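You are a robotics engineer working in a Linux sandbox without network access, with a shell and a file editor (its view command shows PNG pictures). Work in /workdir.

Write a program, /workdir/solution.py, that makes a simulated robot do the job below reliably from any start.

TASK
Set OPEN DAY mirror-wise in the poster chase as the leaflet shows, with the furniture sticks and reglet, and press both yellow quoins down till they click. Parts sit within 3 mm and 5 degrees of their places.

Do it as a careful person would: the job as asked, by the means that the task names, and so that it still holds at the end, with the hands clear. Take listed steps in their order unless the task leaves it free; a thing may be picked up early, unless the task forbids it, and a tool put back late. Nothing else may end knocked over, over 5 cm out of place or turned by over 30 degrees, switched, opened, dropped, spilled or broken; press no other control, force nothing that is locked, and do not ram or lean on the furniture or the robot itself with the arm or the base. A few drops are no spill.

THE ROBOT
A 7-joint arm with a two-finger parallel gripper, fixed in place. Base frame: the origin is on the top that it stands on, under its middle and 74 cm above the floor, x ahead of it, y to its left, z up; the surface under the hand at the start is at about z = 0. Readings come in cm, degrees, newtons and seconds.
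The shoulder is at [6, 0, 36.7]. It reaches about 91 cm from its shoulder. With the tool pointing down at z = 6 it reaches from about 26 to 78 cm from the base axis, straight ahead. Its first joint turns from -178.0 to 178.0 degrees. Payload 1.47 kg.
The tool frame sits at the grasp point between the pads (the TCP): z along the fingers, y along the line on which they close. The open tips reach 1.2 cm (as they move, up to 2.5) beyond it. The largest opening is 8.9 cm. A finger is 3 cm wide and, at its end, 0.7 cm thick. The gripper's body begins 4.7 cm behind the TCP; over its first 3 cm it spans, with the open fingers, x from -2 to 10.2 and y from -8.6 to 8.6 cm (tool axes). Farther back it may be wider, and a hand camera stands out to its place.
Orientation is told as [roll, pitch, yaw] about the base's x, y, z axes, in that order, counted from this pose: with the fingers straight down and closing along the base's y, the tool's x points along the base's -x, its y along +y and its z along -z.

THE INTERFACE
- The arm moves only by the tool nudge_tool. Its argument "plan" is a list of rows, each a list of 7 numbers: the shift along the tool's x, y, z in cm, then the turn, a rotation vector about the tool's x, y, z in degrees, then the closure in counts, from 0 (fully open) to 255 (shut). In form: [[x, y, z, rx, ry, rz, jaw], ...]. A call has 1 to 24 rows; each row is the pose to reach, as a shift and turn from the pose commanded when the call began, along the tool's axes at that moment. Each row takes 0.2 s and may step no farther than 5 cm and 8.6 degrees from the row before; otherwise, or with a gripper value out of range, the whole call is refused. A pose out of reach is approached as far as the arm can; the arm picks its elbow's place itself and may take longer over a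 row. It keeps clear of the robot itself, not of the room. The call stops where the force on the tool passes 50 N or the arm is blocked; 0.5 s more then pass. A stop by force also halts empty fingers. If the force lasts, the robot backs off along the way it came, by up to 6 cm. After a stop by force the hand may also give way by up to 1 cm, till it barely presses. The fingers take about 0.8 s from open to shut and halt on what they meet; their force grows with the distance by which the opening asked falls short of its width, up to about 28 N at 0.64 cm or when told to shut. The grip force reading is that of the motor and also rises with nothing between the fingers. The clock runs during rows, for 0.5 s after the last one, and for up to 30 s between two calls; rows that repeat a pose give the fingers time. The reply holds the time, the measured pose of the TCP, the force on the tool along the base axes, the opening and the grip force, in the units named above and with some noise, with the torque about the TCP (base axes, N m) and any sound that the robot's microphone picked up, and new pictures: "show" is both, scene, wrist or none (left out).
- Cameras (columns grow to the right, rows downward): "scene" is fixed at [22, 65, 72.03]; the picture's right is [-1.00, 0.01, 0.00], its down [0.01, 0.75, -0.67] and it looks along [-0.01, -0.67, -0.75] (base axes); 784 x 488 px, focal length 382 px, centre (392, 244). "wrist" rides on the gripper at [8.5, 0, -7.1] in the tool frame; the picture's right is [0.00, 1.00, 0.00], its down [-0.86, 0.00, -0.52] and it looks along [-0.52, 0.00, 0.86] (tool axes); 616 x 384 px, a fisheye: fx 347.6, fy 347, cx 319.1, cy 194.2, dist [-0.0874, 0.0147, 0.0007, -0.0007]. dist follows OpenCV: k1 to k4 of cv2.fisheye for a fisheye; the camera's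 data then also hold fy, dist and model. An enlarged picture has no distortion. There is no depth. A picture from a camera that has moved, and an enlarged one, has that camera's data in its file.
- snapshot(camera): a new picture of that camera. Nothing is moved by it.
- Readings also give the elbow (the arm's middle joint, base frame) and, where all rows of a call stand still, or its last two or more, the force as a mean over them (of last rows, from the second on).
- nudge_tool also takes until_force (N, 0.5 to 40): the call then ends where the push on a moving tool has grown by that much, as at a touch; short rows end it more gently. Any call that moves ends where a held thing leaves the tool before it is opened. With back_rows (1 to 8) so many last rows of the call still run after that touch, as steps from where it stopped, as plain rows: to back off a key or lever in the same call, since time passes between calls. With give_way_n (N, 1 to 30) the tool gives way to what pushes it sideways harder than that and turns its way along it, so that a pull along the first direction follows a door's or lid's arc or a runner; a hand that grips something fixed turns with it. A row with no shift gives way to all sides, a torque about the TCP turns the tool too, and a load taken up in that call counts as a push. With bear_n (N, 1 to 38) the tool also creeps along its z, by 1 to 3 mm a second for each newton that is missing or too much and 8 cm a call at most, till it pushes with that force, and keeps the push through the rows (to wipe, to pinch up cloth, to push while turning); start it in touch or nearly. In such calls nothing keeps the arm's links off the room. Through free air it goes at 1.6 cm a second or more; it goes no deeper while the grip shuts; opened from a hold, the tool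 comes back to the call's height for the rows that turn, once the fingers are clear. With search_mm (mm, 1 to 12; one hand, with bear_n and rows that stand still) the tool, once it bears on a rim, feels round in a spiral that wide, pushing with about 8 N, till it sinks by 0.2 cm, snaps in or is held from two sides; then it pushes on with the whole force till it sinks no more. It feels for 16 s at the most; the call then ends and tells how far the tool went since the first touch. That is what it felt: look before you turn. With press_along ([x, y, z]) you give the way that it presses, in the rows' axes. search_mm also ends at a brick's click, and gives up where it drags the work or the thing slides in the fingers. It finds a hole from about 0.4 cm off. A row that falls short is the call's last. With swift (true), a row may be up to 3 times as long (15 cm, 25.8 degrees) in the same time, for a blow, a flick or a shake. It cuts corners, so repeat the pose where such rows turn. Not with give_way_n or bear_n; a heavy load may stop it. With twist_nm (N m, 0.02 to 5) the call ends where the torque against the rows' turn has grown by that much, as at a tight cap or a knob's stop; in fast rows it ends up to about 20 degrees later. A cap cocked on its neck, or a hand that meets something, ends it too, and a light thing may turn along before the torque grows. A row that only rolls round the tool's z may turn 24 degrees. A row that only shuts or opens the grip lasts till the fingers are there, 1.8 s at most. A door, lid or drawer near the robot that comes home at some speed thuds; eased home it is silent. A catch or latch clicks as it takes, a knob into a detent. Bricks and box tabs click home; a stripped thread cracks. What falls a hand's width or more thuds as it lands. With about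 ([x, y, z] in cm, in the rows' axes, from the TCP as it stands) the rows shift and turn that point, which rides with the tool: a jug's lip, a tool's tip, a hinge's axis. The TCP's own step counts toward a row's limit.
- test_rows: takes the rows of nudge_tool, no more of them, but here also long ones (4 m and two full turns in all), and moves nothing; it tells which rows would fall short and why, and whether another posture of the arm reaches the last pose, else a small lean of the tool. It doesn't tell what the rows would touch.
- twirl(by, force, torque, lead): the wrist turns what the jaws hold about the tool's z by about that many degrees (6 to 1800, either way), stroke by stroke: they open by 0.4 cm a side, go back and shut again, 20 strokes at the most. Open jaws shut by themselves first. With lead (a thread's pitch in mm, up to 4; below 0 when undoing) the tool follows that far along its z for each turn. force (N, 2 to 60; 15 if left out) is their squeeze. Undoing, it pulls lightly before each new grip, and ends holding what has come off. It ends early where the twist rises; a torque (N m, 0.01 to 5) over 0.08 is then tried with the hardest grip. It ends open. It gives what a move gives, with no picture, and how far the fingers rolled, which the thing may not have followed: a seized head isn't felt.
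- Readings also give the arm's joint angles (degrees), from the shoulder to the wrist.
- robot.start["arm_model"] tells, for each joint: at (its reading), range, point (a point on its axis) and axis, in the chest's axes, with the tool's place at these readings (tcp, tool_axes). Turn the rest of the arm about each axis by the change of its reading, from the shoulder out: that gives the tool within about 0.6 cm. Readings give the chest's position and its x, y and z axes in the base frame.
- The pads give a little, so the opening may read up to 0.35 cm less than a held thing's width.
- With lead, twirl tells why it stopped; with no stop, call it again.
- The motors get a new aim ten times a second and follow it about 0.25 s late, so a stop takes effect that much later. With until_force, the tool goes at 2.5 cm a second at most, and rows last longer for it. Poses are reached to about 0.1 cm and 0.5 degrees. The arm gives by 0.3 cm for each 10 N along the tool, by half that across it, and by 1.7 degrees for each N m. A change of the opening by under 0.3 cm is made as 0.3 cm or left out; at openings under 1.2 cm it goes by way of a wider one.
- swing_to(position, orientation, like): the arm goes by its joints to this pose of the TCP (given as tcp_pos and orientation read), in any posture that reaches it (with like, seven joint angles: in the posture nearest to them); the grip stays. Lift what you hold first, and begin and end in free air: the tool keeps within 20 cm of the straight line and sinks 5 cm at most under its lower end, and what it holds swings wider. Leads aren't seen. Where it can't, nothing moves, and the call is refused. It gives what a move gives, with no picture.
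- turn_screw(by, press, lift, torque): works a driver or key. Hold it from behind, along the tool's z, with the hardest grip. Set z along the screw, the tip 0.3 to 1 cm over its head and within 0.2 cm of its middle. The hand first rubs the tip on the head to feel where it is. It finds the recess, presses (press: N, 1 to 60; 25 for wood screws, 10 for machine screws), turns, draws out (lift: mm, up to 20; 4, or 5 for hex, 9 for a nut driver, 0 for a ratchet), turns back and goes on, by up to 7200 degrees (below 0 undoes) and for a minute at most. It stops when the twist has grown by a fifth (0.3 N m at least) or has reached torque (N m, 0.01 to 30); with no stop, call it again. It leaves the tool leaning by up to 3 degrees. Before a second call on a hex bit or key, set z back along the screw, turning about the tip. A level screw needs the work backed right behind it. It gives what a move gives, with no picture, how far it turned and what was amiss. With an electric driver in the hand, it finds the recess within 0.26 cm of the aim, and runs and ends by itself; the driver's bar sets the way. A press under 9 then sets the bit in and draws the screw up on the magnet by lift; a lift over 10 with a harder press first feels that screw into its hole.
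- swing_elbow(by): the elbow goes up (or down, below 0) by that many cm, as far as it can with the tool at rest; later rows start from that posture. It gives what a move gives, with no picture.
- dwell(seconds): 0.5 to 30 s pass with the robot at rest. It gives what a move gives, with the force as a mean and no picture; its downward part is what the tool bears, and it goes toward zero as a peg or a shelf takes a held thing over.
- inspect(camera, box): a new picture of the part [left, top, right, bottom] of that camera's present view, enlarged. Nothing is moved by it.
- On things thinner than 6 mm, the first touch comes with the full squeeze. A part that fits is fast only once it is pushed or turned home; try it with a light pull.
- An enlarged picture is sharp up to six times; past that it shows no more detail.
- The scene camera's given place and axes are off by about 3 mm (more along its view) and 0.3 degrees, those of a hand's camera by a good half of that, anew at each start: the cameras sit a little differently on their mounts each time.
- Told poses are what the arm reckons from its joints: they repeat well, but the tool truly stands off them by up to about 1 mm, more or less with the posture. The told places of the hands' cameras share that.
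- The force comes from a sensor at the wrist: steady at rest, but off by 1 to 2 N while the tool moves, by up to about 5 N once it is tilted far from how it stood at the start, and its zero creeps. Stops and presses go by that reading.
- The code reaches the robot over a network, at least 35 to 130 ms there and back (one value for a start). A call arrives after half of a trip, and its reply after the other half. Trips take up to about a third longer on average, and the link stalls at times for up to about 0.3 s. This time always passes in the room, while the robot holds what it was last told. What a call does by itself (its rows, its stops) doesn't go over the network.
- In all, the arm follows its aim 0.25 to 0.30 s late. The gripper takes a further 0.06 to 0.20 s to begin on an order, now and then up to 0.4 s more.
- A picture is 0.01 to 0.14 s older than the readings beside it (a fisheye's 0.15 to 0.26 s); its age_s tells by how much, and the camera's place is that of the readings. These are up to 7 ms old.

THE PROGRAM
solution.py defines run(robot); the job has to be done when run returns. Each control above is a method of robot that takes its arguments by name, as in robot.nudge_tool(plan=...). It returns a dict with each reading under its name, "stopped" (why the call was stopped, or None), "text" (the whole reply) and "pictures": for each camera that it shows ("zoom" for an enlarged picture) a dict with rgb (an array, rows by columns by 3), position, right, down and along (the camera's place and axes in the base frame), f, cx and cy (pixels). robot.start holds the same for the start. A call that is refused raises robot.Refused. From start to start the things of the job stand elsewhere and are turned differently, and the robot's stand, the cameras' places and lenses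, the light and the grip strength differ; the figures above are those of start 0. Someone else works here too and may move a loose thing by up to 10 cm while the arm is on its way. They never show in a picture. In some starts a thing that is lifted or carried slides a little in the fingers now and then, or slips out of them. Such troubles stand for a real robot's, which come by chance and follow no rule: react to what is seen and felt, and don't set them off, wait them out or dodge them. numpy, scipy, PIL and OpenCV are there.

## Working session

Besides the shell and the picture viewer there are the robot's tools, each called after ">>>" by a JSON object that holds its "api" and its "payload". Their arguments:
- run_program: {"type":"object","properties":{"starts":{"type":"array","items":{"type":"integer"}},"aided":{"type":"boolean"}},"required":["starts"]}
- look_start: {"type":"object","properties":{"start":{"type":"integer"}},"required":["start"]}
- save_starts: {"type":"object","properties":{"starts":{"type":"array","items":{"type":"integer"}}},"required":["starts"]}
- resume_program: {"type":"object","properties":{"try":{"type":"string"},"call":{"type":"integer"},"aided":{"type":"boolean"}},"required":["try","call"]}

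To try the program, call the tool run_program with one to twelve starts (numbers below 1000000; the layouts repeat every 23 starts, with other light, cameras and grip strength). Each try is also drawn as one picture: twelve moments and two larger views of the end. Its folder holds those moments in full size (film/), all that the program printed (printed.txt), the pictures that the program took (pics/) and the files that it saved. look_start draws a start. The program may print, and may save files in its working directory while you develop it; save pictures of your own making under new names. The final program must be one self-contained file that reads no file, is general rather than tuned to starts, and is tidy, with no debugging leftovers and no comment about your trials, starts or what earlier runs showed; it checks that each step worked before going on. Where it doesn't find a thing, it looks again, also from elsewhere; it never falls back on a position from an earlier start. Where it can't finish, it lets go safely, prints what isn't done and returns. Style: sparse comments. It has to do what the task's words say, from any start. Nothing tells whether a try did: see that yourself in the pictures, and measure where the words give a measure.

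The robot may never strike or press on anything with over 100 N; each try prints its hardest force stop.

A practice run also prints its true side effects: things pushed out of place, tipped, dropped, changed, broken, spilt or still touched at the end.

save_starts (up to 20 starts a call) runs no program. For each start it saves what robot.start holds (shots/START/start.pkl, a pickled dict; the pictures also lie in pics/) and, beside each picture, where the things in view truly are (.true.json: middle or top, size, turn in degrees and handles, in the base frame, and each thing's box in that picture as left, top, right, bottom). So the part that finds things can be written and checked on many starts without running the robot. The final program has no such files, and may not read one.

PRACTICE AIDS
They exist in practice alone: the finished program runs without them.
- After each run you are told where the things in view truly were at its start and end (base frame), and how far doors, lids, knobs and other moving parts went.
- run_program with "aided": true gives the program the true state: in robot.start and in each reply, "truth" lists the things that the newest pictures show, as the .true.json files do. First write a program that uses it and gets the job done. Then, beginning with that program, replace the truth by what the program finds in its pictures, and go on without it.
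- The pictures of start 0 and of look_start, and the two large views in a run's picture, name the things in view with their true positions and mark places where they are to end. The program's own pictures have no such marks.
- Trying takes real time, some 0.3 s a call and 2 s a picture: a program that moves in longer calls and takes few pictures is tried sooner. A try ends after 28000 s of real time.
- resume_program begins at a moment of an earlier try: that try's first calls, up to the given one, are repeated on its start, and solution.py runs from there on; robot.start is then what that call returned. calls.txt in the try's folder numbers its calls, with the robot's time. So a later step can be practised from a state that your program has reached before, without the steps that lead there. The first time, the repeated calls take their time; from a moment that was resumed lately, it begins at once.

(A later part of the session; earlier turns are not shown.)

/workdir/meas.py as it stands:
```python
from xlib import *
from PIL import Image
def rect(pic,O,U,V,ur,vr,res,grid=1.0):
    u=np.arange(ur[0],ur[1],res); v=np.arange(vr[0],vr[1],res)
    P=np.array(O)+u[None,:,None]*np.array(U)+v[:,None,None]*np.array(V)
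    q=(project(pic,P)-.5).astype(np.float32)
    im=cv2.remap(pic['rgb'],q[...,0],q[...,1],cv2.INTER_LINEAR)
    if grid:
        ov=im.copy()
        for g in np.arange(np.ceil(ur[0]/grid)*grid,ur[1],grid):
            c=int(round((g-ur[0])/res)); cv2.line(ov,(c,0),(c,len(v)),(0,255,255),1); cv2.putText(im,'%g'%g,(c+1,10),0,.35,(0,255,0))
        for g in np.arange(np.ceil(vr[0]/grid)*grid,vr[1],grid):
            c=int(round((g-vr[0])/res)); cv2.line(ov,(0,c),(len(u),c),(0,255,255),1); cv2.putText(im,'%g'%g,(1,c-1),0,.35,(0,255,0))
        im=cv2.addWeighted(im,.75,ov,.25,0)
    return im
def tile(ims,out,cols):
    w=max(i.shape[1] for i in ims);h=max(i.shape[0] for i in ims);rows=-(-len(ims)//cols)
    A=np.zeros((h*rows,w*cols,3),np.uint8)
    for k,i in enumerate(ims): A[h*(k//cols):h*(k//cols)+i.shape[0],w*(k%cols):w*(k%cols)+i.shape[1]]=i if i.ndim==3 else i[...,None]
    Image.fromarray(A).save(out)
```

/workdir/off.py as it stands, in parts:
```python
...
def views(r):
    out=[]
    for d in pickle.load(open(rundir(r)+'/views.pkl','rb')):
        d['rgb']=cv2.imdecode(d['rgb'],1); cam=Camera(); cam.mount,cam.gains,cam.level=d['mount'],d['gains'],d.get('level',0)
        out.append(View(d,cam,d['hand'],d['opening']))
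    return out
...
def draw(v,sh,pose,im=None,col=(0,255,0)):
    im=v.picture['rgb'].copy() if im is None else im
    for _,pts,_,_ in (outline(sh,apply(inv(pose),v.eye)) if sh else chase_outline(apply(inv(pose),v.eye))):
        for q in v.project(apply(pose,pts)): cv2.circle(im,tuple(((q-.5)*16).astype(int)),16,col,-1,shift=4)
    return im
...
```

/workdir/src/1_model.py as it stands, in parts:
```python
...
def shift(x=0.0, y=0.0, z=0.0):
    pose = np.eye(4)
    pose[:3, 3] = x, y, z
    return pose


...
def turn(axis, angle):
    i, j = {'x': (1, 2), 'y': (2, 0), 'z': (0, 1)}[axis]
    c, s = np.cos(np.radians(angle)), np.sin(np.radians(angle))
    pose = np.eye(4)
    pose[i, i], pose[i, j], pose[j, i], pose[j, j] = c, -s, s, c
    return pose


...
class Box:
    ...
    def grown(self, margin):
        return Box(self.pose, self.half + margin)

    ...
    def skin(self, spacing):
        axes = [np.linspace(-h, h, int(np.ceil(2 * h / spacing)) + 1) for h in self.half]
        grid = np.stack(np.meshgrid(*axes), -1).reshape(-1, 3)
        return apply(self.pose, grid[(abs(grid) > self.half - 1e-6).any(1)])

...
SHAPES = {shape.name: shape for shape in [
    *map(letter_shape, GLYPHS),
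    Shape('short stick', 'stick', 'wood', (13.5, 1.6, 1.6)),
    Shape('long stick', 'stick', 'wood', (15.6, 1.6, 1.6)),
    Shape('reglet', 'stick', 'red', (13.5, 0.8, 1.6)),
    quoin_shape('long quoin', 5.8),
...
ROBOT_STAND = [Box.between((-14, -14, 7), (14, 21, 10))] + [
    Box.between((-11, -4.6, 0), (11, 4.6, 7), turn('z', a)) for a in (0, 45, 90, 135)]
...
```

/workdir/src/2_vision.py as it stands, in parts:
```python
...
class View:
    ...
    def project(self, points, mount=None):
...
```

>>> {"api": "run_program", "payload": {"starts": [18,30,36,43]}}

```text
start 18: the program ran to its end; ended at 894 s after 589 calls; force stops 0; side effects: none; picture: runs/015_start18/film.png
truly, at the start (base frame, cm): poster chase middle [46.9, 11.2, 1.0], turned 9.0 degrees; letter o block middle [64.3, -6.5, 1.2], turned 39.0 degrees; letter p block middle [69.4, 7.4, 1.2], turned 171.0 degrees; letter e block middle [88.1, -3.2, 1.2], turned 3.0 degrees; letter n block middle [47.0, -7.5, 1.2], turned -105.0 degrees; letter d block middle [72.1, 22.5, 1.2], turned -60.0 degrees; letter a block middle [63.3, 16.2, 1.2], turned -179.0 degrees; letter y block middle [75.8, 3.6, 1.2], turned 91.0 degrees; short furniture stick middle [25.3, 14.5, 0.8], turned 16.0 degrees; short furniture stick middle [20.7, 2.1, 0.8], turned 173.0 degrees; thin reglet middle [14.3, 23.3, 0.8], turned -4.0 degrees; long furniture stick middle [24.7, -3.3, 0.8], turned -170.0 degrees; long quoin middle [30.4, 25.4, 0.6], turned 150.0 degrees; short quoin middle [22.0, -9.0, 0.6], turned 69.0 degrees; leaflet middle [41.7, -24.6, 13.3], turned -177.0 degrees; letter b block middle [63.0, 0.9, 1.2], turned -176.0 degrees
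truly, at the end (base frame, cm): poster chase middle [46.9, 11.2, 1.0], turned 9.0 degrees; letter o block middle [49.6, 15.4, 1.6], turned 9.0 degrees; letter p block middle [46.2, 14.8, 1.6], turned 9.0 degrees; letter e block middle [43.2, 14.3, 1.6], turned 9.0 degrees; letter n block middle [40.0, 13.8, 1.6], turned -171.0 degrees; letter d block middle [50.3, 9.4, 1.6], turned 9.0 degrees; letter a block middle [45.9, 8.8, 1.6], turned 9.0 degrees; letter y block middle [41.3, 8.0, 1.6], turned 9.0 degrees; short furniture stick middle [44.3, 17.9, 1.2], turned 9.0 degrees; short furniture stick middle [46.3, 5.4, 1.2], turned -171.0 degrees; thin reglet middle [45.3, 11.7, 1.2], turned 9.0 degrees; long furniture stick middle [52.8, 12.2, 1.2], turned -81.0 degrees; long quoin middle [46.6, 3.8, 1.5], turned 9.0 degrees; short quoin middle [54.4, 12.4, 1.5], turned -171.0 degrees; letter b block middle [63.0, 0.9, 1.2], turned -176.0 degrees; letter v block middle [79.4, 18.5, 1.2], turned -178.0 degrees
truly, parts that move: proof press carriage slides from 0 (shut) to 600 (open) mm: 0 at the start, 0 to 0 on the way, 0 at the end; proof press roller turns from 0 (shut) to 360 (open) degrees: 0 at the start, 0 to 0 on the way, 0 at the end
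letter A: the held thing left the tool; the commanded pose is now the measured one; trying again
short quoin: the short quoin does not sit in the fingers as it should; trying again
done 13/13, clock 894, real 778, calls 589

start 30: the program ran to its end; ended at 890 s after 603 calls; force stops 0; side effects: none; picture: runs/015_start30/film.png
truly, at the start (base frame, cm): poster chase middle [40.5, 14.6, 1.0], turned 179.0 degrees; letter o block middle [74.0, 8.2, 1.2], turned 143.0 degrees; letter p block middle [84.5, 22.7, 1.2], turned 172.0 degrees; letter e block middle [65.5, 20.6, 1.2], turned -27.0 degrees; letter n block middle [53.8, -2.0, 1.2], turned 80.0 degrees; letter d block middle [84.1, 4.9, 1.2], turned -141.0 degrees; letter a block middle [45.4, 29.4, 1.2], turned -99.0 degrees; letter y block middle [57.2, 21.6, 1.2], turned 170.0 degrees; short furniture stick middle [19.9, 16.0, 0.8], turned -127.0 degrees; short furniture stick middle [25.8, -5.1, 0.8], turned -65.0 degrees; thin reglet middle [42.1, -3.2, 0.8], turned -149.0 degrees; long furniture stick middle [19.4, -0.9, 0.8], turned 88.0 degrees; long quoin middle [10.7, 25.3, 0.6], turned -74.0 degrees; short quoin middle [26.5, 30.9, 0.6], turned -42.0 degrees
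truly, at the end (base frame, cm): poster chase middle [40.5, 14.6, 1.0], turned 179.0 degrees; letter o block middle [37.1, 10.9, 1.6], turned 179.0 degrees; letter p block middle [40.6, 10.8, 1.6], turned 179.0 degrees; letter e block middle [43.6, 10.8, 1.6], turned 179.0 degrees; letter n block middle [46.9, 10.7, 1.6], turned -1.0 degrees; letter d block middle [37.5, 16.9, 1.6], turned 179.0 degrees; letter a block middle [41.9, 16.7, 1.6], turned 179.0 degrees; letter y block middle [46.6, 16.6, 1.6], turned 179.0 degrees; short furniture stick middle [42.2, 20.1, 1.2], turned 179.0 degrees; short furniture stick middle [41.9, 7.5, 1.2], turned -1.0 degrees; thin reglet middle [42.0, 13.8, 1.2], turned 179.0 degrees; long furniture stick middle [34.5, 14.7, 1.2], turned -91.0 degrees; long quoin middle [42.2, 21.7, 1.5], turned -1.0 degrees; short quoin middle [32.9, 14.7, 1.5], turned 179.0 degrees; letter b block middle [58.0, 5.9, 1.2], turned -176.0 degrees; leaflet middle [41.0, -23.4, 13.3], turned -180.0 degrees
truly, parts that move: proof press carriage slides from 0 (shut) to 600 (open) mm: 0 at the start, 0 to 0 on the way, 0 at the end; proof press roller turns from 0 (shut) to 360 (open) degrees: 0 at the start, 0 to 0 on the way, 0 at the end
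reglet: the reglet is not where it was; trying again
long quoin: the long quoin does not sit in the fingers as it should; trying again
done 13/13, clock 890, real 726, calls 603

start 36: the program ran to its end; ended at 656 s after 320 calls; force stops 0; side effects: none; picture: runs/015_start36/film.png
truly, at the start (base frame, cm): poster chase middle [34.2, -32.2, 1.0], turned 137.0 degrees; letter o block middle [55.5, -65.2, 1.2], turned 85.0 degrees; letter p block middle [49.6, -49.6, 1.2], turned -36.0 degrees; letter e block middle [36.6, -63.2, 1.2], turned 168.0 degrees; letter n block middle [44.8, -56.2, 1.2], turned 11.0 degrees; letter d block middle [54.9, -37.2, 1.2], turned 90.0 degrees; letter a block middle [31.8, -10.6, 1.2], turned 146.0 degrees; letter y block middle [27.8, -56.4, 1.2], turned 75.0 degrees; short furniture stick middle [19.5, -10.7, 0.8], turned 164.0 degrees; short furniture stick middle [2.4, -24.5, 0.8], turned 33.0 degrees; thin reglet middle [18.0, 2.5, 0.8], turned -35.0 degrees; long furniture stick middle [14.8, -42.6, 0.8], turned -46.0 degrees; long quoin middle [26.9, -18.8, 0.6], turned -134.0 degrees; short quoin middle [16.5, -21.9, 0.6], turned -106.0 degrees; letter b block middle [38.1, -51.0, 1.2], turned 139.0 degrees
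truly, at the end (base frame, cm): poster chase middle [34.2, -32.3, 1.0], turned 137.0 degrees; letter o block middle [29.2, -32.7, 1.6], turned -43.0 degrees; letter p block middle [31.7, -35.1, 1.6], turned 137.0 degrees; letter e block middle [34.0, -37.1, 1.6], turned 137.0 degrees; letter n block middle [36.4, -39.3, 1.6], turned -43.0 degrees; letter d block middle [54.9, -37.2, 1.2], turned 90.0 degrees; letter a block middle [31.8, -10.6, 1.2], turned 146.0 degrees; letter y block middle [27.8, -56.4, 1.2], turned 75.0 degrees; short furniture stick middle [19.5, -10.7, 0.8], turned 164.0 degrees; short furniture stick middle [30.5, -38.4, 1.2], turned 137.0 degrees; thin reglet middle [9.2, -28.1, 0.4], turned -77.0 degrees; long furniture stick middle [14.8, -42.6, 0.8], turned -46.0 degrees; long quoin middle [26.9, -18.8, 0.6], turned -134.0 degrees; short quoin middle [16.5, -21.9, 0.6], turned -106.0 degrees; leaflet middle [5.4, -59.8, 13.3], turned 134.0 degrees; letter b block middle [38.1, -51.0, 1.2], turned 139.0 degrees
truly, parts that move: proof press carriage slides from 0 (shut) to 600 (open) mm: 0 at the start, 0 to 0 on the way, 0 at the end
letter O: the held thing left the tool; the commanded pose is now the measured one; trying again
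reglet: the held thing left the tool; the commanded pose is now the measured one; trying again
reglet: there is no way to take the reglet; trying again
reglet: there is no way to take the reglet; trying again
reglet: there is no way to take the reglet; trying again
reglet: there is no way to take the reglet; trying again
reglet: there is no way to take the reglet; trying again
too many troubles
done 5/13, clock 656, real 2241, calls 320

start 43: the program ran to its end; ended at 973 s after 684 calls; force stops 0; side effects: none; picture: runs/015_start43/film.png
truly, at the start (base frame, cm): poster chase middle [47.2, 8.5, 1.0], turned 175.0 degrees; letter o block middle [84.7, -6.3, 1.2], turned 117.0 degrees; letter p block middle [57.1, -7.9, 1.2], turned 130.0 degrees; letter e block middle [89.0, 1.3, 1.2], turned -141.0 degrees; letter n block middle [73.4, 10.4, 1.2], turned 47.0 degrees; letter d block middle [71.2, -5.4, 1.2], turned -32.0 degrees; letter a block middle [67.0, 20.4, 1.2], turned -44.0 degrees; letter y block middle [49.4, -11.5, 1.2], turned -88.0 degrees; short furniture stick middle [16.6, 13.3, 0.8], turned 62.0 degrees; short furniture stick middle [27.6, 22.8, 0.8], turned -4.0 degrees; thin reglet middle [27.9, 12.3, 0.8], turned 121.0 degrees; long furniture stick middle [22.9, -5.9, 0.8], turned -70.0 degrees; long quoin middle [33.0, -6.5, 0.6], turned -146.0 degrees; short quoin middle [52.9, 23.3, 0.6], turned 127.0 degrees; leaflet middle [47.8, -26.8, 13.3], turned -179.0 degrees; relief ink tin middle [1.0, -32.0, 2.8], turned 165.0 degrees
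truly, at the end (base frame, cm): poster chase middle [47.2, 8.5, 1.0], turned 175.0 degrees; letter o block middle [43.6, 5.1, 1.6], turned 175.0 degrees; letter p block middle [47.1, 4.8, 1.6], turned 175.0 degrees; letter e block middle [50.1, 4.6, 1.6], turned 175.0 degrees; letter n block middle [53.3, 4.3, 1.6], turned -5.0 degrees; letter d block middle [44.3, 11.0, 1.6], turned 175.0 degrees; letter a block middle [48.8, 10.7, 1.6], turned 175.0 degrees; letter y block middle [53.4, 10.3, 1.6], turned 175.0 degrees; short furniture stick middle [10.1, 19.5, 0.8], turned 68.0 degrees; short furniture stick middle [48.2, 1.4, 1.2], turned -5.0 degrees; thin reglet middle [48.7, 7.7, 1.2], turned 175.0 degrees; long furniture stick middle [22.9, -5.9, 0.8], turned -70.0 degrees; long quoin middle [33.0, -6.5, 0.6], turned -146.0 degrees; short quoin middle [52.9, 23.3, 0.6], turned 127.0 degrees
truly, parts that move: proof press carriage slides from 0 (shut) to 600 (open) mm: 0 at the start, 0 to 0 on the way, 0 at the end; proof press roller turns from 0 (shut) to 360 (open) degrees: 0 at the start, 0 to 0 on the way, 0 at the end
head stick: the short stick is not where it was; trying again
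head stick: the short stick is not where it was; trying again
foot stick: the short stick is not where it was; trying again
foot stick: the short stick is not where it was; trying again
foot stick: the short stick is not where it was; trying again
foot stick: the short stick is not where it was; trying again
foot stick: the short stick is not where it was; trying again
foot stick: the short stick is not where it was; trying again
too many troubles
done 9/13, clock 973, real 853, calls 684
```

View /workdir/runs/015_start18/film.png

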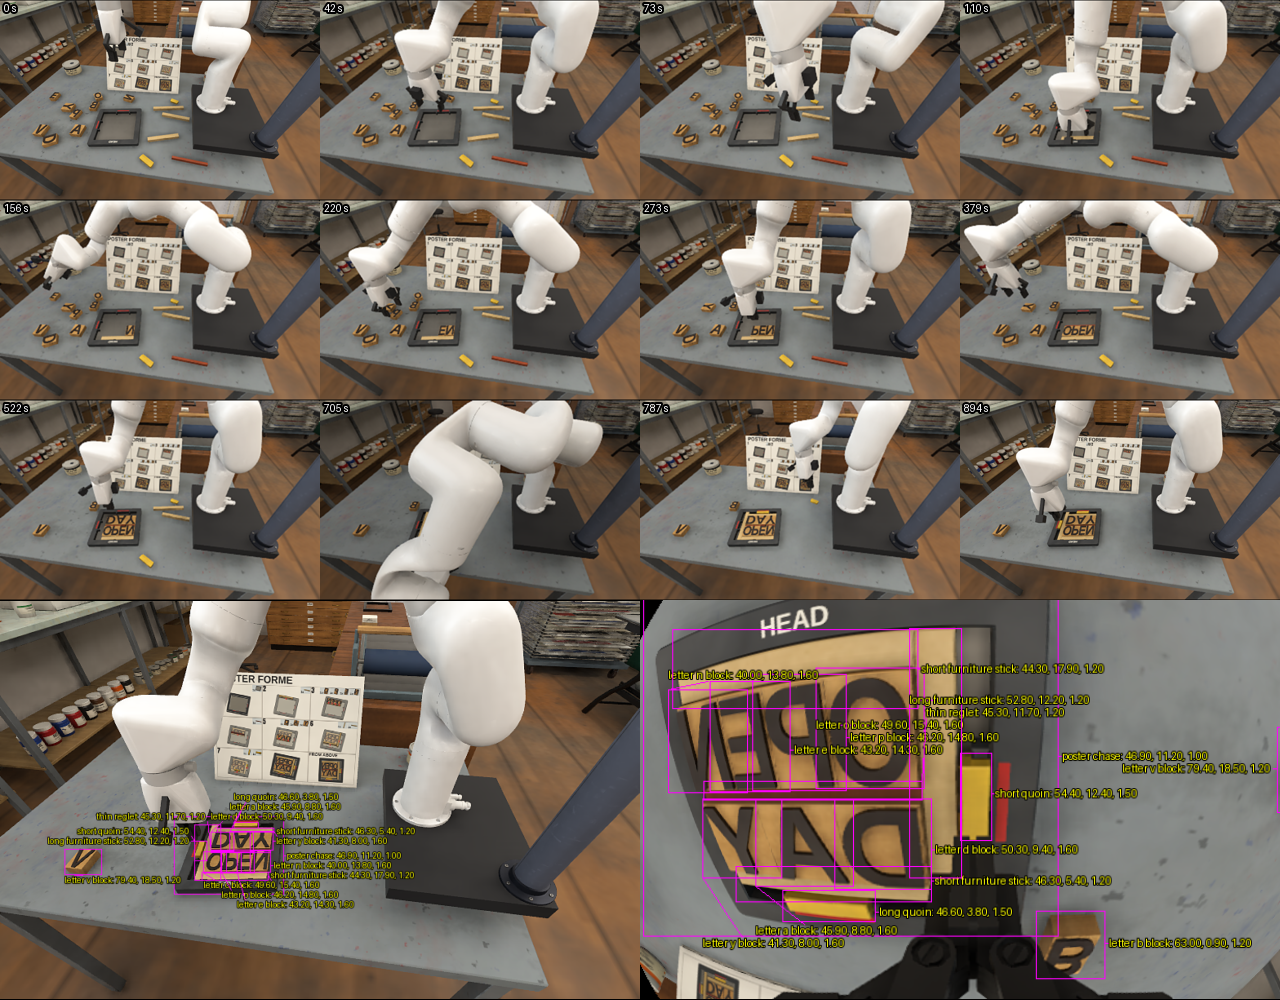

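```bash
cd /workdir && cat lg.sh; cat off.py; grep -n "TROUBLE" runs/015_*/log.txt | cut -c1-190
```

```text
#!/bin/bash
# lg.sh RUN from to [width]
awk -F'#' -v a=$2 -v b=$3 '{split($2,x," "); if (x[1]>=a && x[1]<=b) print}' $(ls -d /workdir/runs/$1* | head -1)/log.txt | sed -E 's/^ *[0-9]+\/ *[0-9]+ //; s/  +/ /g' | cut -c1-${4:-190}
# offline helpers: load(run) -> Compositor with saved bench, views
import pickle,time,json,glob,sys
exec(''.join(open(f).read() for f in sorted(glob.glob('/workdir/src/[0-9]_*.py'))))
sys.path.insert(0,'/workdir')
from meas import tile
np.set_printoptions(suppress=True,precision=2,linewidth=170)
def rundir(r): return sorted(glob.glob(f'/workdir/runs/{r}*'))[0]
def views(r):
    out=[]
    for d in pickle.load(open(rundir(r)+'/views.pkl','rb')):
        d['rgb']=cv2.imdecode(d['rgb'],1); cam=Camera(); cam.mount,cam.gains,cam.level=d['mount'],d['gains'],d.get('level',0)
        out.append(View(d,cam,d['hand'],d['opening']))
    return out
def load(r,fn='bench.pkl'):
    class R:
        start=pickle.load(open('/workdir/shots/0/start.pkl','rb')); Refused=KeyError
        def test_rows(plan): return {}
    c=Compositor(R); d=pickle.load(open(rundir(r)+'/'+fn,'rb'))
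    t=TableMap.__new__(TableMap); t.grid=Grid((-30,-100),(110,100),1.0,0.4); t.inland=d['inland']
    b=c.bench=Bench(t,[Box(*x) for x in d['fixtures']],d['chase'])
    b.loose=[Part(SHAPES[n],p) for n,p in d['loose']]; b.placed=[Part(SHAPES[n],p) for n,p in d['placed']]; b.unknown=d['unknown']
    c.arm.aim=c.arm.pose=d['aim']; c.arm.joints=np.array(d['joints']); c.arm.links.__dict__=d['links']; c.arm.opening=d['opening']
    return c
def draw(v,sh,pose,im=None,col=(0,255,0)):
    im=v.picture['rgb'].copy() if im is None else im
    for _,pts,_,_ in (outline(sh,apply(inv(pose),v.eye)) if sh else chase_outline(apply(inv(pose),v.eye))):
        for q in v.project(apply(pose,pts)): cv2.circle(im,tuple(((q-.5)*16).astype(int)),16,col,-1,shift=4)
    return im
if __name__=='__main__':
    V=views(sys.argv[1]); sc=float(sys.argv[2])
    tile([cv2.resize(V[int(i)].picture['rgb'],None,fx=sc,fy=sc,interpolation=cv2.INTER_AREA) for i in sys.argv[3:]],'/workdir/my/a.png',min(len(sys.argv)-3,int(3/sc)))
runs/015_start18/log.txt:542:   429/ 337 #306      !! TROUBLE the held thing left the tool; the commanded pose is now the measured one
runs/015_start18/log.txt:997:   851/ 747 #559        !! TROUBLE the short quoin does not sit in the fingers as it should
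runs/015_start30/log.txt:428:   351/ 278 #243          !! TROUBLE the reglet is not where it was
runs/015_start30/log.txt:937:   774/ 622 #532        !! TROUBLE the long quoin does not sit in the fingers as it should
runs/015_start36/log.txt:369:   317/ 258 #204      !! TROUBLE the held thing left the tool; the commanded pose is now the measured one
runs/015_start36/log.txt:538:   478/ 393 #297      !! TROUBLE the held thing left the tool; the commanded pose is now the measured one
runs/015_start36/log.txt:560:   492/ 743 #305        !! TROUBLE there is no way to take the reglet
runs/015_start36/log.txt:572:   525/1038 #308        !! TROUBLE there is no way to take the reglet
runs/015_start36/log.txt:584:   558/1334 #311        !! TROUBLE there is no way to take the reglet
runs/015_start36/log.txt:596:   591/1635 #314        !! TROUBLE there is no way to take the reglet
runs/015_start36/log.txt:608:   623/1934 #317        !! TROUBLE there is no way to take the reglet
runs/015_start36/log.txt:620:   656/2241 #320        !! TROUBLE there is no way to take the reglet
runs/015_start43/log.txt:105:    95/ 104 #51          !! TROUBLE the short stick is not where it was
runs/015_start43/log.txt:123:   103/ 110 #58          !! TROUBLE the short stick is not where it was
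runs/015_start43/log.txt:789:   635/ 512 #428          !! TROUBLE the short stick is not where it was
runs/015_start43/log.txt:875:   693/ 578 #471          !! TROUBLE the short stick is not where it was
runs/015_start43/log.txt:960:   749/ 633 #513          !! TROUBLE the short stick is not where it was
runs/015_start43/log.txt:1045:   805/ 696 #555          !! TROUBLE the short stick is not where it was
runs/015_start43/log.txt:1131:   861/ 749 #598          !! TROUBLE the short stick is not where it was
runs/015_start43/log.txt:1217:   916/ 801 #641          !! TROUBLE the short stick is not where it was
runs/015_start43/log.txt:1303:   973/ 853 #684          !! TROUBLE the short stick is not where it was
```

```bash
cd /workdir && ./lg.sh 015_start43 44 62 170; echo ...; ./lg.sh 015_start43 420 472 150 | grep -v "^#[0-9]* \. " | head -60
```

```text
#44 look_at => view18
#44 observe view18 [33.35 -6.55 1. ] 17
#44 recognise view18 [23.01 -5.82 1. ] => [[0.92 long stick P(22.86,-5.86,0.80 y110.6 t0.0)] [0.82 short stick P(22.50,-4.91,0.80 y110.3 t0.0)] [0.48 E P(21.04,-2.92,1.15
#44 recognise view18 [33.12 -6.54 1. ] => [[0.90 long quoin P(33.01,-6.54,0.65 y-146.0 t90.0)] [0.85 long quoin P(33.04,-6.42,0.65 y34.1 t90.0)] [0.75 short quoin P(33.65
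#44 recognise view18 [33.12 -6.54 1. ] => [[0.74 long quoin H(33.11,-6.53,1.05 h39.5 l0.0 r-0.0)] [0.65 short quoin H(32.68,-6.96,1.05 h43.0 l-0.0 r0.0)] [0.29 B P(29.67,
#44 recognise view18 [30.55 8.02 1. ] => [[0.85 reglet P(27.84,12.41,0.80 y121.3 t0.0)] [0.28 B P(34.00,4.87,1.15 y-127.5 t0.0)] [0.27 B P(34.00,4.57,1.15 y52.5 t0.0)] ..
#44 look_round [16.9 13.08 1. ]
#44 look_at [16.9 13.08 1. ] 16 36
#45 . swing 0 H(28.20,14.29,24.96 h5.2 l-14.9 r0.2) w 8.88 F [-0.1, -0.1, 0.0] [26, -23, 2, 151, 7, 66, 19] 
#46 look_at => view19
#46 observe view19 [16.9 13.08 1. ] 17
#46 recognise view19 [16.68 13.26 1. ] => [[0.90 short stick P(16.64,13.37,0.80 y62.0 t0.0)] [0.75 long stick P(16.15,12.46,0.80 y61.9 t0.0)] [0.48 E P(14.06,9.93,1.15 y1
#46 recognise view19 [27.5 22.91 1. ] => [[0.95 long stick P(28.74,22.82,0.80 y176.2 t0.0)] [0.95 short stick P(27.66,22.89,0.80 y176.2 t0.0)] [0.39 E P(23.64,23.81,1.15 
#46 advance head stick
#46 pick short stickP(16.64,13.37,0.80 y62.0 t0.0) head stick
#46 reach_for short stickP(16.64,13.37,0.80 y62.0 t0.0) head stick
#47 . swing 0 H(21.49,22.50,10.71 h62.2 l-30.1 r0.0) w 8.88 F [0.0, 0.4, 0.1] [59, 13, -2, 142, -2, 54, -3] 
#48 . nudge 1 H(21.50,22.52,10.72 h62.1 l-30.0 r0.0) w 5.48 F [0.0, 0.2, 0.0] [59, 13, -2, 142, -2, 54, -3] 
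#48 sight short stickP(16.64,13.37,0.80 y62.0 t0.0)
#49 recognise view20 [16.64 13.37 0.8 ] => [[0.90 short stick P(16.62,13.25,0.80 y62.0 t0.0)] [0.77 long stick P(17.10,14.18,0.80 y62.2 t0.0)]]
#50 . nudge 3 H(19.59,18.77,6.25 h62.1 l-30.0 r0.0) w 5.48 F [-0.1, 0.6, 0.4] [59, 17, -2, 150, -3, 42, -3] 
#50 sight short stickP(16.62,13.25,0.80 y62.0 t0.0)
#51 recognise view21 [16.62 13.25 0.8 ] => [[-0.25 long stick P(16.47,14.30,0.80 y123.0 t0.0)] [-0.29 short stick P(15.12,14.75,0.80 y102.0 t0.0)]]
#51 recognise view21 [16.62 13.25 0.8 ] => []
#51 !! TROUBLE the short stick is not where it was
#51 recover head stick
#52 . dwell 0 H(19.59,18.76,6.24 h62.1 l-30.0 r0.0) w 5.48 F [0.0, 0.5, 0.3] [59, 17, -2, 150, -3, 42, -3] 
#52 free_hand head stick
#52 look_round [19.59 18.76 6.21]
#52 look_at [19.59 18.76 6.21] 16 36
#53 . swing 0 H(26.14,28.12,24.96 h54.2 l-15.0 r-0.1) w 5.48 F [-0.2, 0.2, -0.1] [56, -6, -1, 135, 0, 65, 0] 
#54 . nudge 1 H(26.15,28.11,24.94 h54.1 l-15.0 r-0.2) w 8.88 F [-0.1, 0.2, 0.1] [56, -5, -1, 135, 0, 65, 0] 
#55 look_at => view22
#55 observe view22 [19.59 18.76 6.21] 17
#55 recognise view22 [11.55 23.16 1. ] => [[0.86 short stick P(10.04,19.50,0.80 y68.0 t0.0)] [0.67 long stick P(10.13,19.68,0.80 y68.2 t0.0)] [0.40 P P(9.90,22.86,1.15 y1
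#55 advance head stick
#55 pick short stickP(10.04,19.50,0.80 y68.0 t0.0) head stick
#55 reach_for short stickP(10.04,19.50,0.80 y68.0 t0.0) head stick
#56 . swing 0 H(13.30,27.38,11.49 h68.0 l-15.1 r-0.1) w 8.88 F [-0.2, 0.0, 0.2] [64, 3, 9, 153, 1, 38, 4] 
#57 . nudge 1 H(13.30,27.40,11.49 h68.0 l-15.1 r-0.1) w 5.48 F [-0.3, -0.2, 0.2] [64, 3, 9, 153, 2, 38, 4] 
#57 sight short stickP(10.04,19.50,0.80 y68.0 t0.0)
#58 recognise view23 [10.04 19.5 0.8 ] => [[0.97 long stick P(9.67,18.50,0.80 y67.8 t0.0)] [0.85 short stick P(10.06,19.48,0.80 y67.7 t0.0)]]
#58 !! TROUBLE the short stick is not where it was
#58 recover head stick
#59 . dwell 0 H(13.30,27.40,11.50 h68.0 l-15.1 r-0.1) w 5.48 F [-0.1, -0.1, 0.3] [64, 3, 9, 153, 2, 38, 4] 
#59 free_hand head stick
#59 look_round [13.3 27.4 11.47]
#59 look_at [13.3 27.4 11.47] 16 36
#60 . swing 0 H(16.13,38.47,25.00 h74.9 l-15.0 r-0.1) w 5.48 F [-0.3, -0.1, 0.3] [64, 3, 10, 124, 0, 67, 0] 
#61 . nudge 1 H(16.13,38.47,25.00 h74.9 l-15.0 r-0.1) w 8.88 F [-0.4, -0.2, 0.3] [64, 3, 10, 124, 0, 67, 0] 
#62 look_at => view24
#62 observe view24 [13.3 27.4 11.47] 17
#62 advance head stick
#62 study short stick [10.04 19.5 0.8 ] 9
#62 look_at [10.04 19.5 0.8 ] 15.84 26
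...
#422 stand_back DP(44.49,11.01,1.55 y175.1 t0.0)
#424 inspect DP(44.49,11.01,1.55 y175.1 t0.0) letter D
#425 recognise view106 [44.49 11.01 1.55] => [[0.94 D P(44.39,10.99,1.55 y175.3 t0.0)] [0.59 D P(44.40,10.99,1.55 y-4.7 t0.0)]]
#425 inspect => [ 0.09 0.04 0. -0. -0. 0.21]
#425 advance => True
#425 advance foot stick
#425 pick short stickP(10.26,19.56,0.80 y68.5 t0.0) foot stick
#425 reach_for short stickP(10.26,19.56,0.80 y68.5 t0.0) foot stick
#427 sight short stickP(10.26,19.56,0.80 y68.5 t0.0)
#428 recognise view107 [10.26 19.56 0.8 ] => [[0.97 long stick P(9.67,18.55,0.80 y67.8 t0.0)] [0.88 short stick P(10.06,19.53,0.80 y67.8 t0.0)]]
#428 !! TROUBLE the short stick is not where it was
#428 recover foot stick
#429 free_hand foot stick
#429 look_round [13.37 27.49 11.49]
#429 look_at [13.37 27.49 11.49] 16 36
#432 look_at => view108
#432 observe view108 [13.37 27.49 11.49] 17
#432 advance foot stick
#432 study short stick [10.26 19.56 0.8 ] 9
#432 look_at [10.26 19.56 0.8 ] 15.84 26
#434 look_at => view109
#434 look_at [10.26 19.56 0.8 ] 15.84 26 view109
#436 look_at => view110
#436 locate [view109 view110] short stick [10.26 19.56 0.8 ] 9
#436 locate => [0.24 short stickP(13.31,27.61,1.51 y-112.0 t9.4)]
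#436 look_round [10.26 19.56 0.8 ]
#436 look_at [10.26 19.56 0.8 ] 16 36
#438 look_at => view111
#438 observe view111 [10.26 19.56 0.8 ] 17
#438 survey 
#438 panorama 40.00
#457 panorama => [view112 view113 view114 ..9]
#457 fit [-0.03 -0.19 -0.03 -0. 0. 1.37] 0.19
#457 fit [-0.04 -0.2 -0.03 -0. 0. -1.77] 0.17
#457 fit [-0.01 -0.22 -0.03 0. 0. 4.45] 0.17
#457 explore [[ 2.69 -32.34 1. ] [ 91.11 -28.75 1. ] [ -1.69 -31.17 1. ] ..9]
#457 look_round [53.08 23.25 1. ]
#457 look_at [53.08 23.25 1. ] 16 36
#459 look_at => view121
#459 observe view121 [53.08 23.25 1. ] 17
#459 recognise view121 [52.96 23.41 1. ] => [[0.85 short quoin P(52.96,23.38,0.65 y36.7 t90.0)] [0.76 short quoin P(52.96,23.36,0.65 y-143.5 t90.0)] [
#459 recognise view121 [52.96 23.41 1. ] => [[0.63 short quoin H(53.21,23.05,1.05 h36.5 l0.0 r0.0)] [0.40 long quoin H(52.57,22.57,1.05 h36.7 l-0.0 r0
#459 look_round [63.11 0.84 1. ]
#459 look_at [63.11 0.84 1. ] 16 36
#461 look_at => view122
#461 observe view122 [63.11 0.84 1. ] 17
#461 recognise view122 [63.09 0.86 1. ] => [[0.86 B P(63.15,0.86,1.15 y-175.8 t0.0)] [0.60 B P(63.14,0.84,1.15 y4.2 t0.0)] [0.28 V P(62.85,0.83,1.15 y
#461 recognise view122 [78.6 16.33 1. ] => [[0.47 V P(79.57,18.56,1.15 y-177.8 t0.0)] [0.44 V P(79.57,18.56,1.15 y2.3 t0.0)] [0.25 B P(75.15,12.88,1.1
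#461 recognise view122 [78.6 16.33 1. ] => [[0.45 B P(78.60,14.38,2.55 y-22.5 t90.0)] [0.40 B P(78.15,14.38,2.55 y157.5 t90.0)] [0.36 B P(77.40,16.03,
#461 recognise view122 [78.6 16.33 1. ] => [[0.47 V P(79.57,18.56,1.15 y-177.8 t0.0)] [0.44 V P(79.57,18.56,1.15 y2.3 t0.0)] [0.25 B P(75.15,12.88,1.1
#461 recognise view122 [78.6 16.33 1. ] => [[0.45 B P(78.60,14.38,2.55 y-22.5 t90.0)] [0.40 B P(78.15,14.38,2.55 y157.5 t90.0)] [0.36 B P(77.40,16.03,
#461 look_round [79.56 18.75 1. ]
#461 look_at [79.56 18.75 1. ] 16 36
#463 look_at => view123
#463 observe view123 [79.56 18.75 1. ] 17
#463 recognise view123 [79.61 18.52 1. ] => [[0.94 V P(79.52,18.52,1.15 y-178.1 t0.0)] [0.39 B P(83.25,17.20,1.15 y18.0 t0.0)] [0.32 V P(79.64,19.06,1
#463 look_round [33.15 -6.67 1. ]
#463 look_at [33.15 -6.67 1. ] 16 36
#465 look_at => view124
#465 observe view124 [33.15 -6.67 1. ] 17
```

```bash
cd /workdir && ./lg.sh 015_start36 196 212 170; echo ...; ./lg.sh 015_start36 284 306 170
```

```text
#196 recognise view48 [ 55.61 -65.23 1.15] => [[0.96 O P(55.45,-65.24,1.15 y84.9 t0.0)] [0.66 D P(55.44,-65.49,1.15 y-95.1 t0.0)] [0.60 D P(55.44,-65.49,1.15 y84.8 t0.0)]
#197 . nudge 3 H(55.65,-62.51,5.90 h-95.1 l49.9 r0.1) w 6.89 F [-0.4, 0.0, -0.2] [-36, 80, -20, 48, -44, 31, 94] 
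#197 sight OP(55.45,-65.24,1.15 y84.9 t0.0)
#198 recognise view49 [ 55.45 -65.24 1.15] => [[0.95 O P(55.50,-65.24,1.15 y84.9 t0.0)] [0.58 D P(55.49,-65.35,1.15 y-95.7 t0.0)] [0.53 B P(55.51,-65.09,1.15 y-95.1 t0.0)
#199 . nudge 2 H(55.77,-62.54,5.93 h-95.1 l49.9 r0.1) w 6.89 F [-0.1, 0.0, -0.6] [-36, 81, -20, 47, -44, 31, 94] 
#199 reach_for => T[H(55.74,-62.51,2.91 h-95.1 l50.0 r-0.0) o6.9 -> P(48.00,-46.00,1.15 y-137.6 t0.0) c3.5]
#200 . nudge 8 6.0 H(55.80,-62.51,2.94 h-95.1 l49.9 r0.1) w 6.89 F [-0.5, 0.5, -0.3] [-37, 87, -20, 40, -43, 32, 94] 
#201 . nudge 1 H(55.77,-62.52,2.92 h-95.1 l49.9 r0.1) w 5.08 F [-0.3, 0.1, -0.1] [-37, 87, -20, 40, -43, 32, 94] 
#202 . nudge 4 H(55.69,-62.53,7.37 h-95.1 l49.9 r0.1) w 5.08 F [-0.2, 0.2, -0.7] [-35, 78, -20, 50, -43, 31, 94] 
#202 pick => T[H(55.74,-62.51,2.91 h-95.1 l50.0 r-0.0) o6.9 -> P(48.00,-46.00,1.15 y-137.6 t0.0) c3.5]
#202 put_down P(48.00,-46.00,1.15 y-137.6 t0.0) 5.10
#203 . swing 0 H(41.10,-57.34,12.41 h-36.3 l-3.7 r5.3) w 5.08 F [-0.1, 0.4, -0.1] [-54, 55, -2, 66, -4, 59, -17] 
#204 . swing 0 H(46.02,-47.84,7.45 h42.5 l50.0 r-0.1) w 0.36 F [1.1, 0.2, -0.8] [-74, 66, 14, 67, 35, 70, -127] the held thing left the tool; the commanded pose is now th
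#204 !! TROUBLE the held thing left the tool; the commanded pose is now the measured one
#204 recover letter O
#205 . dwell 0 H(46.02,-47.84,7.45 h42.5 l50.0 r-0.1) w 0.0 F [0.9, 0.4, -0.7] [-74, 66, 14, 67, 35, 70, -127] 
#205 free_hand letter O
#205 study O [ 46.02 -47.84 7.44] 9
#205 look_at [ 46.02 -47.84 7.44] 12.36 26
#206 . swing 0 H(44.37,-47.74,18.38 h-5.1 l10.1 r0.1) w 0.0 F [0.7, 0.1, -0.1] [-55, 32, 2, 99, 9, 42, -54] 
#207 . nudge 1 H(44.37,-47.76,18.34 h-5.1 l10.1 r0.0) w 8.88 F [0.6, 0.3, -0.3] [-55, 32, 2, 99, 9, 42, -54] 
#208 look_at => view50
#208 look_at [ 46.02 -47.84 7.44] 12.36 26 view50
#209 . swing 0 H(50.45,-44.21,17.45 h39.8 l-14.7 r0.0) w 8.88 F [-0.1, 0.0, -0.3] [-37, 42, -4, 82, -13, 58, -72] 
#210 look_at => view51
#210 locate [view50 view51] O [ 46.02 -47.84 7.44] 9
#210 locate => [0.91 OP(47.43,-47.53,1.85 y-19.5 t90.0)]
#210 look_round [ 46.02 -47.84 7.44]
#210 look_at [ 46.02 -47.84 7.44] 16 36
#211 . swing 0 H(46.45,-47.89,28.02 h-5.1 l10.0 r-0.2) w 8.88 F [0.4, 0.2, 0.1] [-53, 27, 2, 89, 7, 56, -50] 
#212 look_at => view52
#212 observe view52 [ 46.02 -47.84 7.44] 17
#212 advance letter O
#212 pick OP(47.43,-47.53,1.85 y-19.5 t90.0) letter O
#212 reach_for OP(47.43,-47.53,1.85 y-19.5 t90.0) letter O
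...
#284 . nudge 11 5.0 H(3.90,-27.22,3.88 h-94.4 l-30.2 r0.0) w 0.84 F [0.7, 0.2, -0.5] [-91, 26, -2, 140, 1, 43, -1] 
#285 . nudge 5 4.0 H(3.90,-27.26,3.26 h-94.4 l-30.2 r0.0) w 0.84 F [0.4, 0.5, -0.6] [-91, 27, -2, 139, 1, 42, -1] 
#285 release 1.90
#286 . nudge 1 H(3.90,-27.26,3.26 h-94.4 l-30.2 r0.0) w 1.91 F [0.5, 0.5, -0.4] [-91, 27, -2, 139, 1, 42, -1] 
#287 . nudge 4 H(3.90,-27.17,7.19 h-94.4 l-30.2 r0.0) w 1.95 F [0.6, 0.4, -0.7] [-91, 20, -3, 141, 1, 48, -1] 
#287 advance => False
#287 advance reglet
#287 pick regletP(4.00,-26.00,0.83 y85.6 t0.0) reglet
#287 reach_for regletP(4.00,-26.00,0.83 y85.6 t0.0) reglet
#288 . swing 0 H(3.87,-27.46,11.97 h-94.4 l0.2 r0.1) w 1.95 F [0.5, 0.2, -0.5] [-90, -7, -5, 168, -2, 19, 1] 
#289 . nudge 1 H(3.86,-27.48,11.97 h-94.4 l0.1 r0.1) w 5.44 F [0.7, 0.4, -0.6] [-90, -7, -5, 168, -2, 19, 1] 
#289 sight regletP(4.00,-26.00,0.83 y85.6 t0.0)
#290 recognise view65 [ 4. -26. 0.83] => [[0.94 reglet P(4.00,-25.98,0.80 y85.5 t0.0)]]
#291 . nudge 3 H(4.01,-25.94,5.96 h-94.5 l-0.0 r0.0) w 5.44 F [0.5, 0.2, 0.1] [-91, 9, 0, 169, 6, 1, -4] 
#291 sight regletP(4.00,-25.98,0.80 y85.5 t0.0)
#292 recognise view66 [ 4. -25.98 0.8 ] => [[0.84 reglet P(3.98,-26.19,0.80 y85.3 t0.0)]]
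#293 . nudge 2 H(3.92,-26.18,5.84 h-94.5 l-0.1 r0.0) w 2.65 F [0.8, 0.6, -0.5] [-91, 10, 0, 168, 6, 1, -4] 
#293 reach_for => T[H(3.98,-26.19,2.89 h-94.7 l-0.0 r0.0) o2.6 -> None c0.0]
#294 . nudge 8 6.0 H(4.03,-26.19,2.92 h-94.5 l-0.1 r0.0) w 2.65 F [0.6, 0.2, -0.3] [-94, 19, 2, 166, 6, -6, -4] 
#295 . nudge 1 H(4.02,-26.20,2.93 h-94.5 l-0.1 r0.0) w 0.84 F [0.5, 0.3, -0.4] [-94, 19, 2, 166, 6, -6, -4] 
#296 . nudge 4 H(3.98,-26.16,7.41 h-94.5 l-0.1 r0.0) w 0.84 F [0.7, 0.8, -0.5] [-88, 4, -5, 169, 4, 5, -2] 
#296 pick => T[H(3.98,-26.19,2.89 h-94.7 l-0.0 r0.0) o2.6 -> None c0.0]
#296 insert reglet
#297 . swing 0 H(12.90,-31.67,7.60 h-76.9 l0.3 r-0.4) w 0.0 F [7.7, -0.6, 0.5] [-78, 11, 0, 158, 1, 10, -2] the held thing left the tool; the commanded pose is now the me
#297 !! TROUBLE the held thing left the tool; the commanded pose is now the measured one
#297 recover reglet
#298 . dwell 0 H(11.64,-31.44,7.45 h-78.9 l-0.1 r-0.1) w 0.0 F [0.4, 0.5, -0.2] [-79, 10, 0, 158, 0, 10, -1] 
#298 free_hand reglet
#298 study reglet [ 11.64 -31.44 7.44] 9
#298 look_at [ 11.64 -31.44 7.44] 15.81 26
#299 . swing 0 H(11.32,-29.86,18.36 h-80.1 l9.9 r0.3) w 0.0 F [0.9, 0.4, -0.3] [-78, -23, -1, 169, -1, 23, 1] 
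#300 . nudge 1 H(11.32,-29.81,18.32 h-80.0 l10.0 r-0.1) w 8.88 F [0.4, 0.6, -0.3] [-78, -23, -1, 170, -1, 23, 1] 
#301 look_at => view67
#301 look_at [ 11.64 -31.44 7.44] 15.81 26 view67
#302 . swing 0 H(12.59,-37.19,17.38 h-80.0 l-15.1 r0.1) w 8.88 F [0.5, 0.7, -0.7] [-77, 8, -2, 133, 0, 54, 0] 
#303 look_at => view68
#303 locate [view67 view68] reglet [ 11.64 -31.44 7.44] 9
#303 locate => [0.97 regletP(9.12,-28.06,0.40 y103.0 t90.0)]
#303 look_round [ 11.64 -31.44 7.44]
#303 look_at [ 11.64 -31.44 7.44] 16 36
#304 . swing 0 H(13.73,-43.07,25.36 h-80.0 l-15.0 r0.1) w 8.88 F [0.5, 0.3, -0.1] [-76, 10, -3, 115, 0, 69, 0] 
#305 look_at => view69
#305 observe view69 [ 11.64 -31.44 7.44] 17
#305 advance reglet
#305 pick regletP(9.12,-28.06,0.40 y103.0 t90.0) reglet
#305 reach_for regletP(9.12,-28.06,0.40 y103.0 t90.0) reglet
#305 !! TROUBLE there is no way to take the reglet
#305 recover reglet
#306 . dwell 0 H(13.73,-43.08,25.36 h-80.1 l-15.0 r0.1) w 8.88 F [0.3, 0.5, -0.5] [-76, 10, -3, 115, 0, 69, 0] 
#306 free_hand reglet
#306 look_round [ 13.73 -43.08 25.35]
#306 look_at [ 13.73 -43.08 25.35] 16 36
```

```bash
cd /workdir
cat > /tmp/a.py <<'E'
from off import *
V=views('015_start43')
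ims=[]
for i in (22,23,109,110):
    v=V[i]; im=draw(v,SHAPES['short stick'],shift(10.06,19.48,.8)@turn('z',67.8)); 
    for q in v.project(ROBOT_STAND[0].grown(.5).skin(2.)): cv2.circle(im,tuple(np.clip(q,-9,999).astype(int)),1,(255,0,0),-1)
    ims.append(cv2.resize(im,None,fx=.7,fy=.7,interpolation=cv2.INTER_AREA))
tile(ims,'my/a.png',2)
E
python3 /tmp/a.py 2>&1 | tail; PYTHONPATH=/workdir python3 /tmp/a.py
```

```text
Traceback (most recent call last):
  File "/tmp/a.py", line 1, in <module>
    from off import *
  File "/workdir/off.py", line 3, in <module>
    exec(''.join(open(f).read() for f in sorted(glob.glob('/workdir/src/[0-9]_*.py'))))
    ~~~~^^^^^^^^^^^^^^^^^^^^^^^^^^^^^^^^^^^^^^^^^^^^^^^^^^^^^^^^^^^^^^^^^^^^^^^^^^^^^^^
  File "<string>", line 11, in <module>
ModuleNotFoundError: No module named 'cv2'
```

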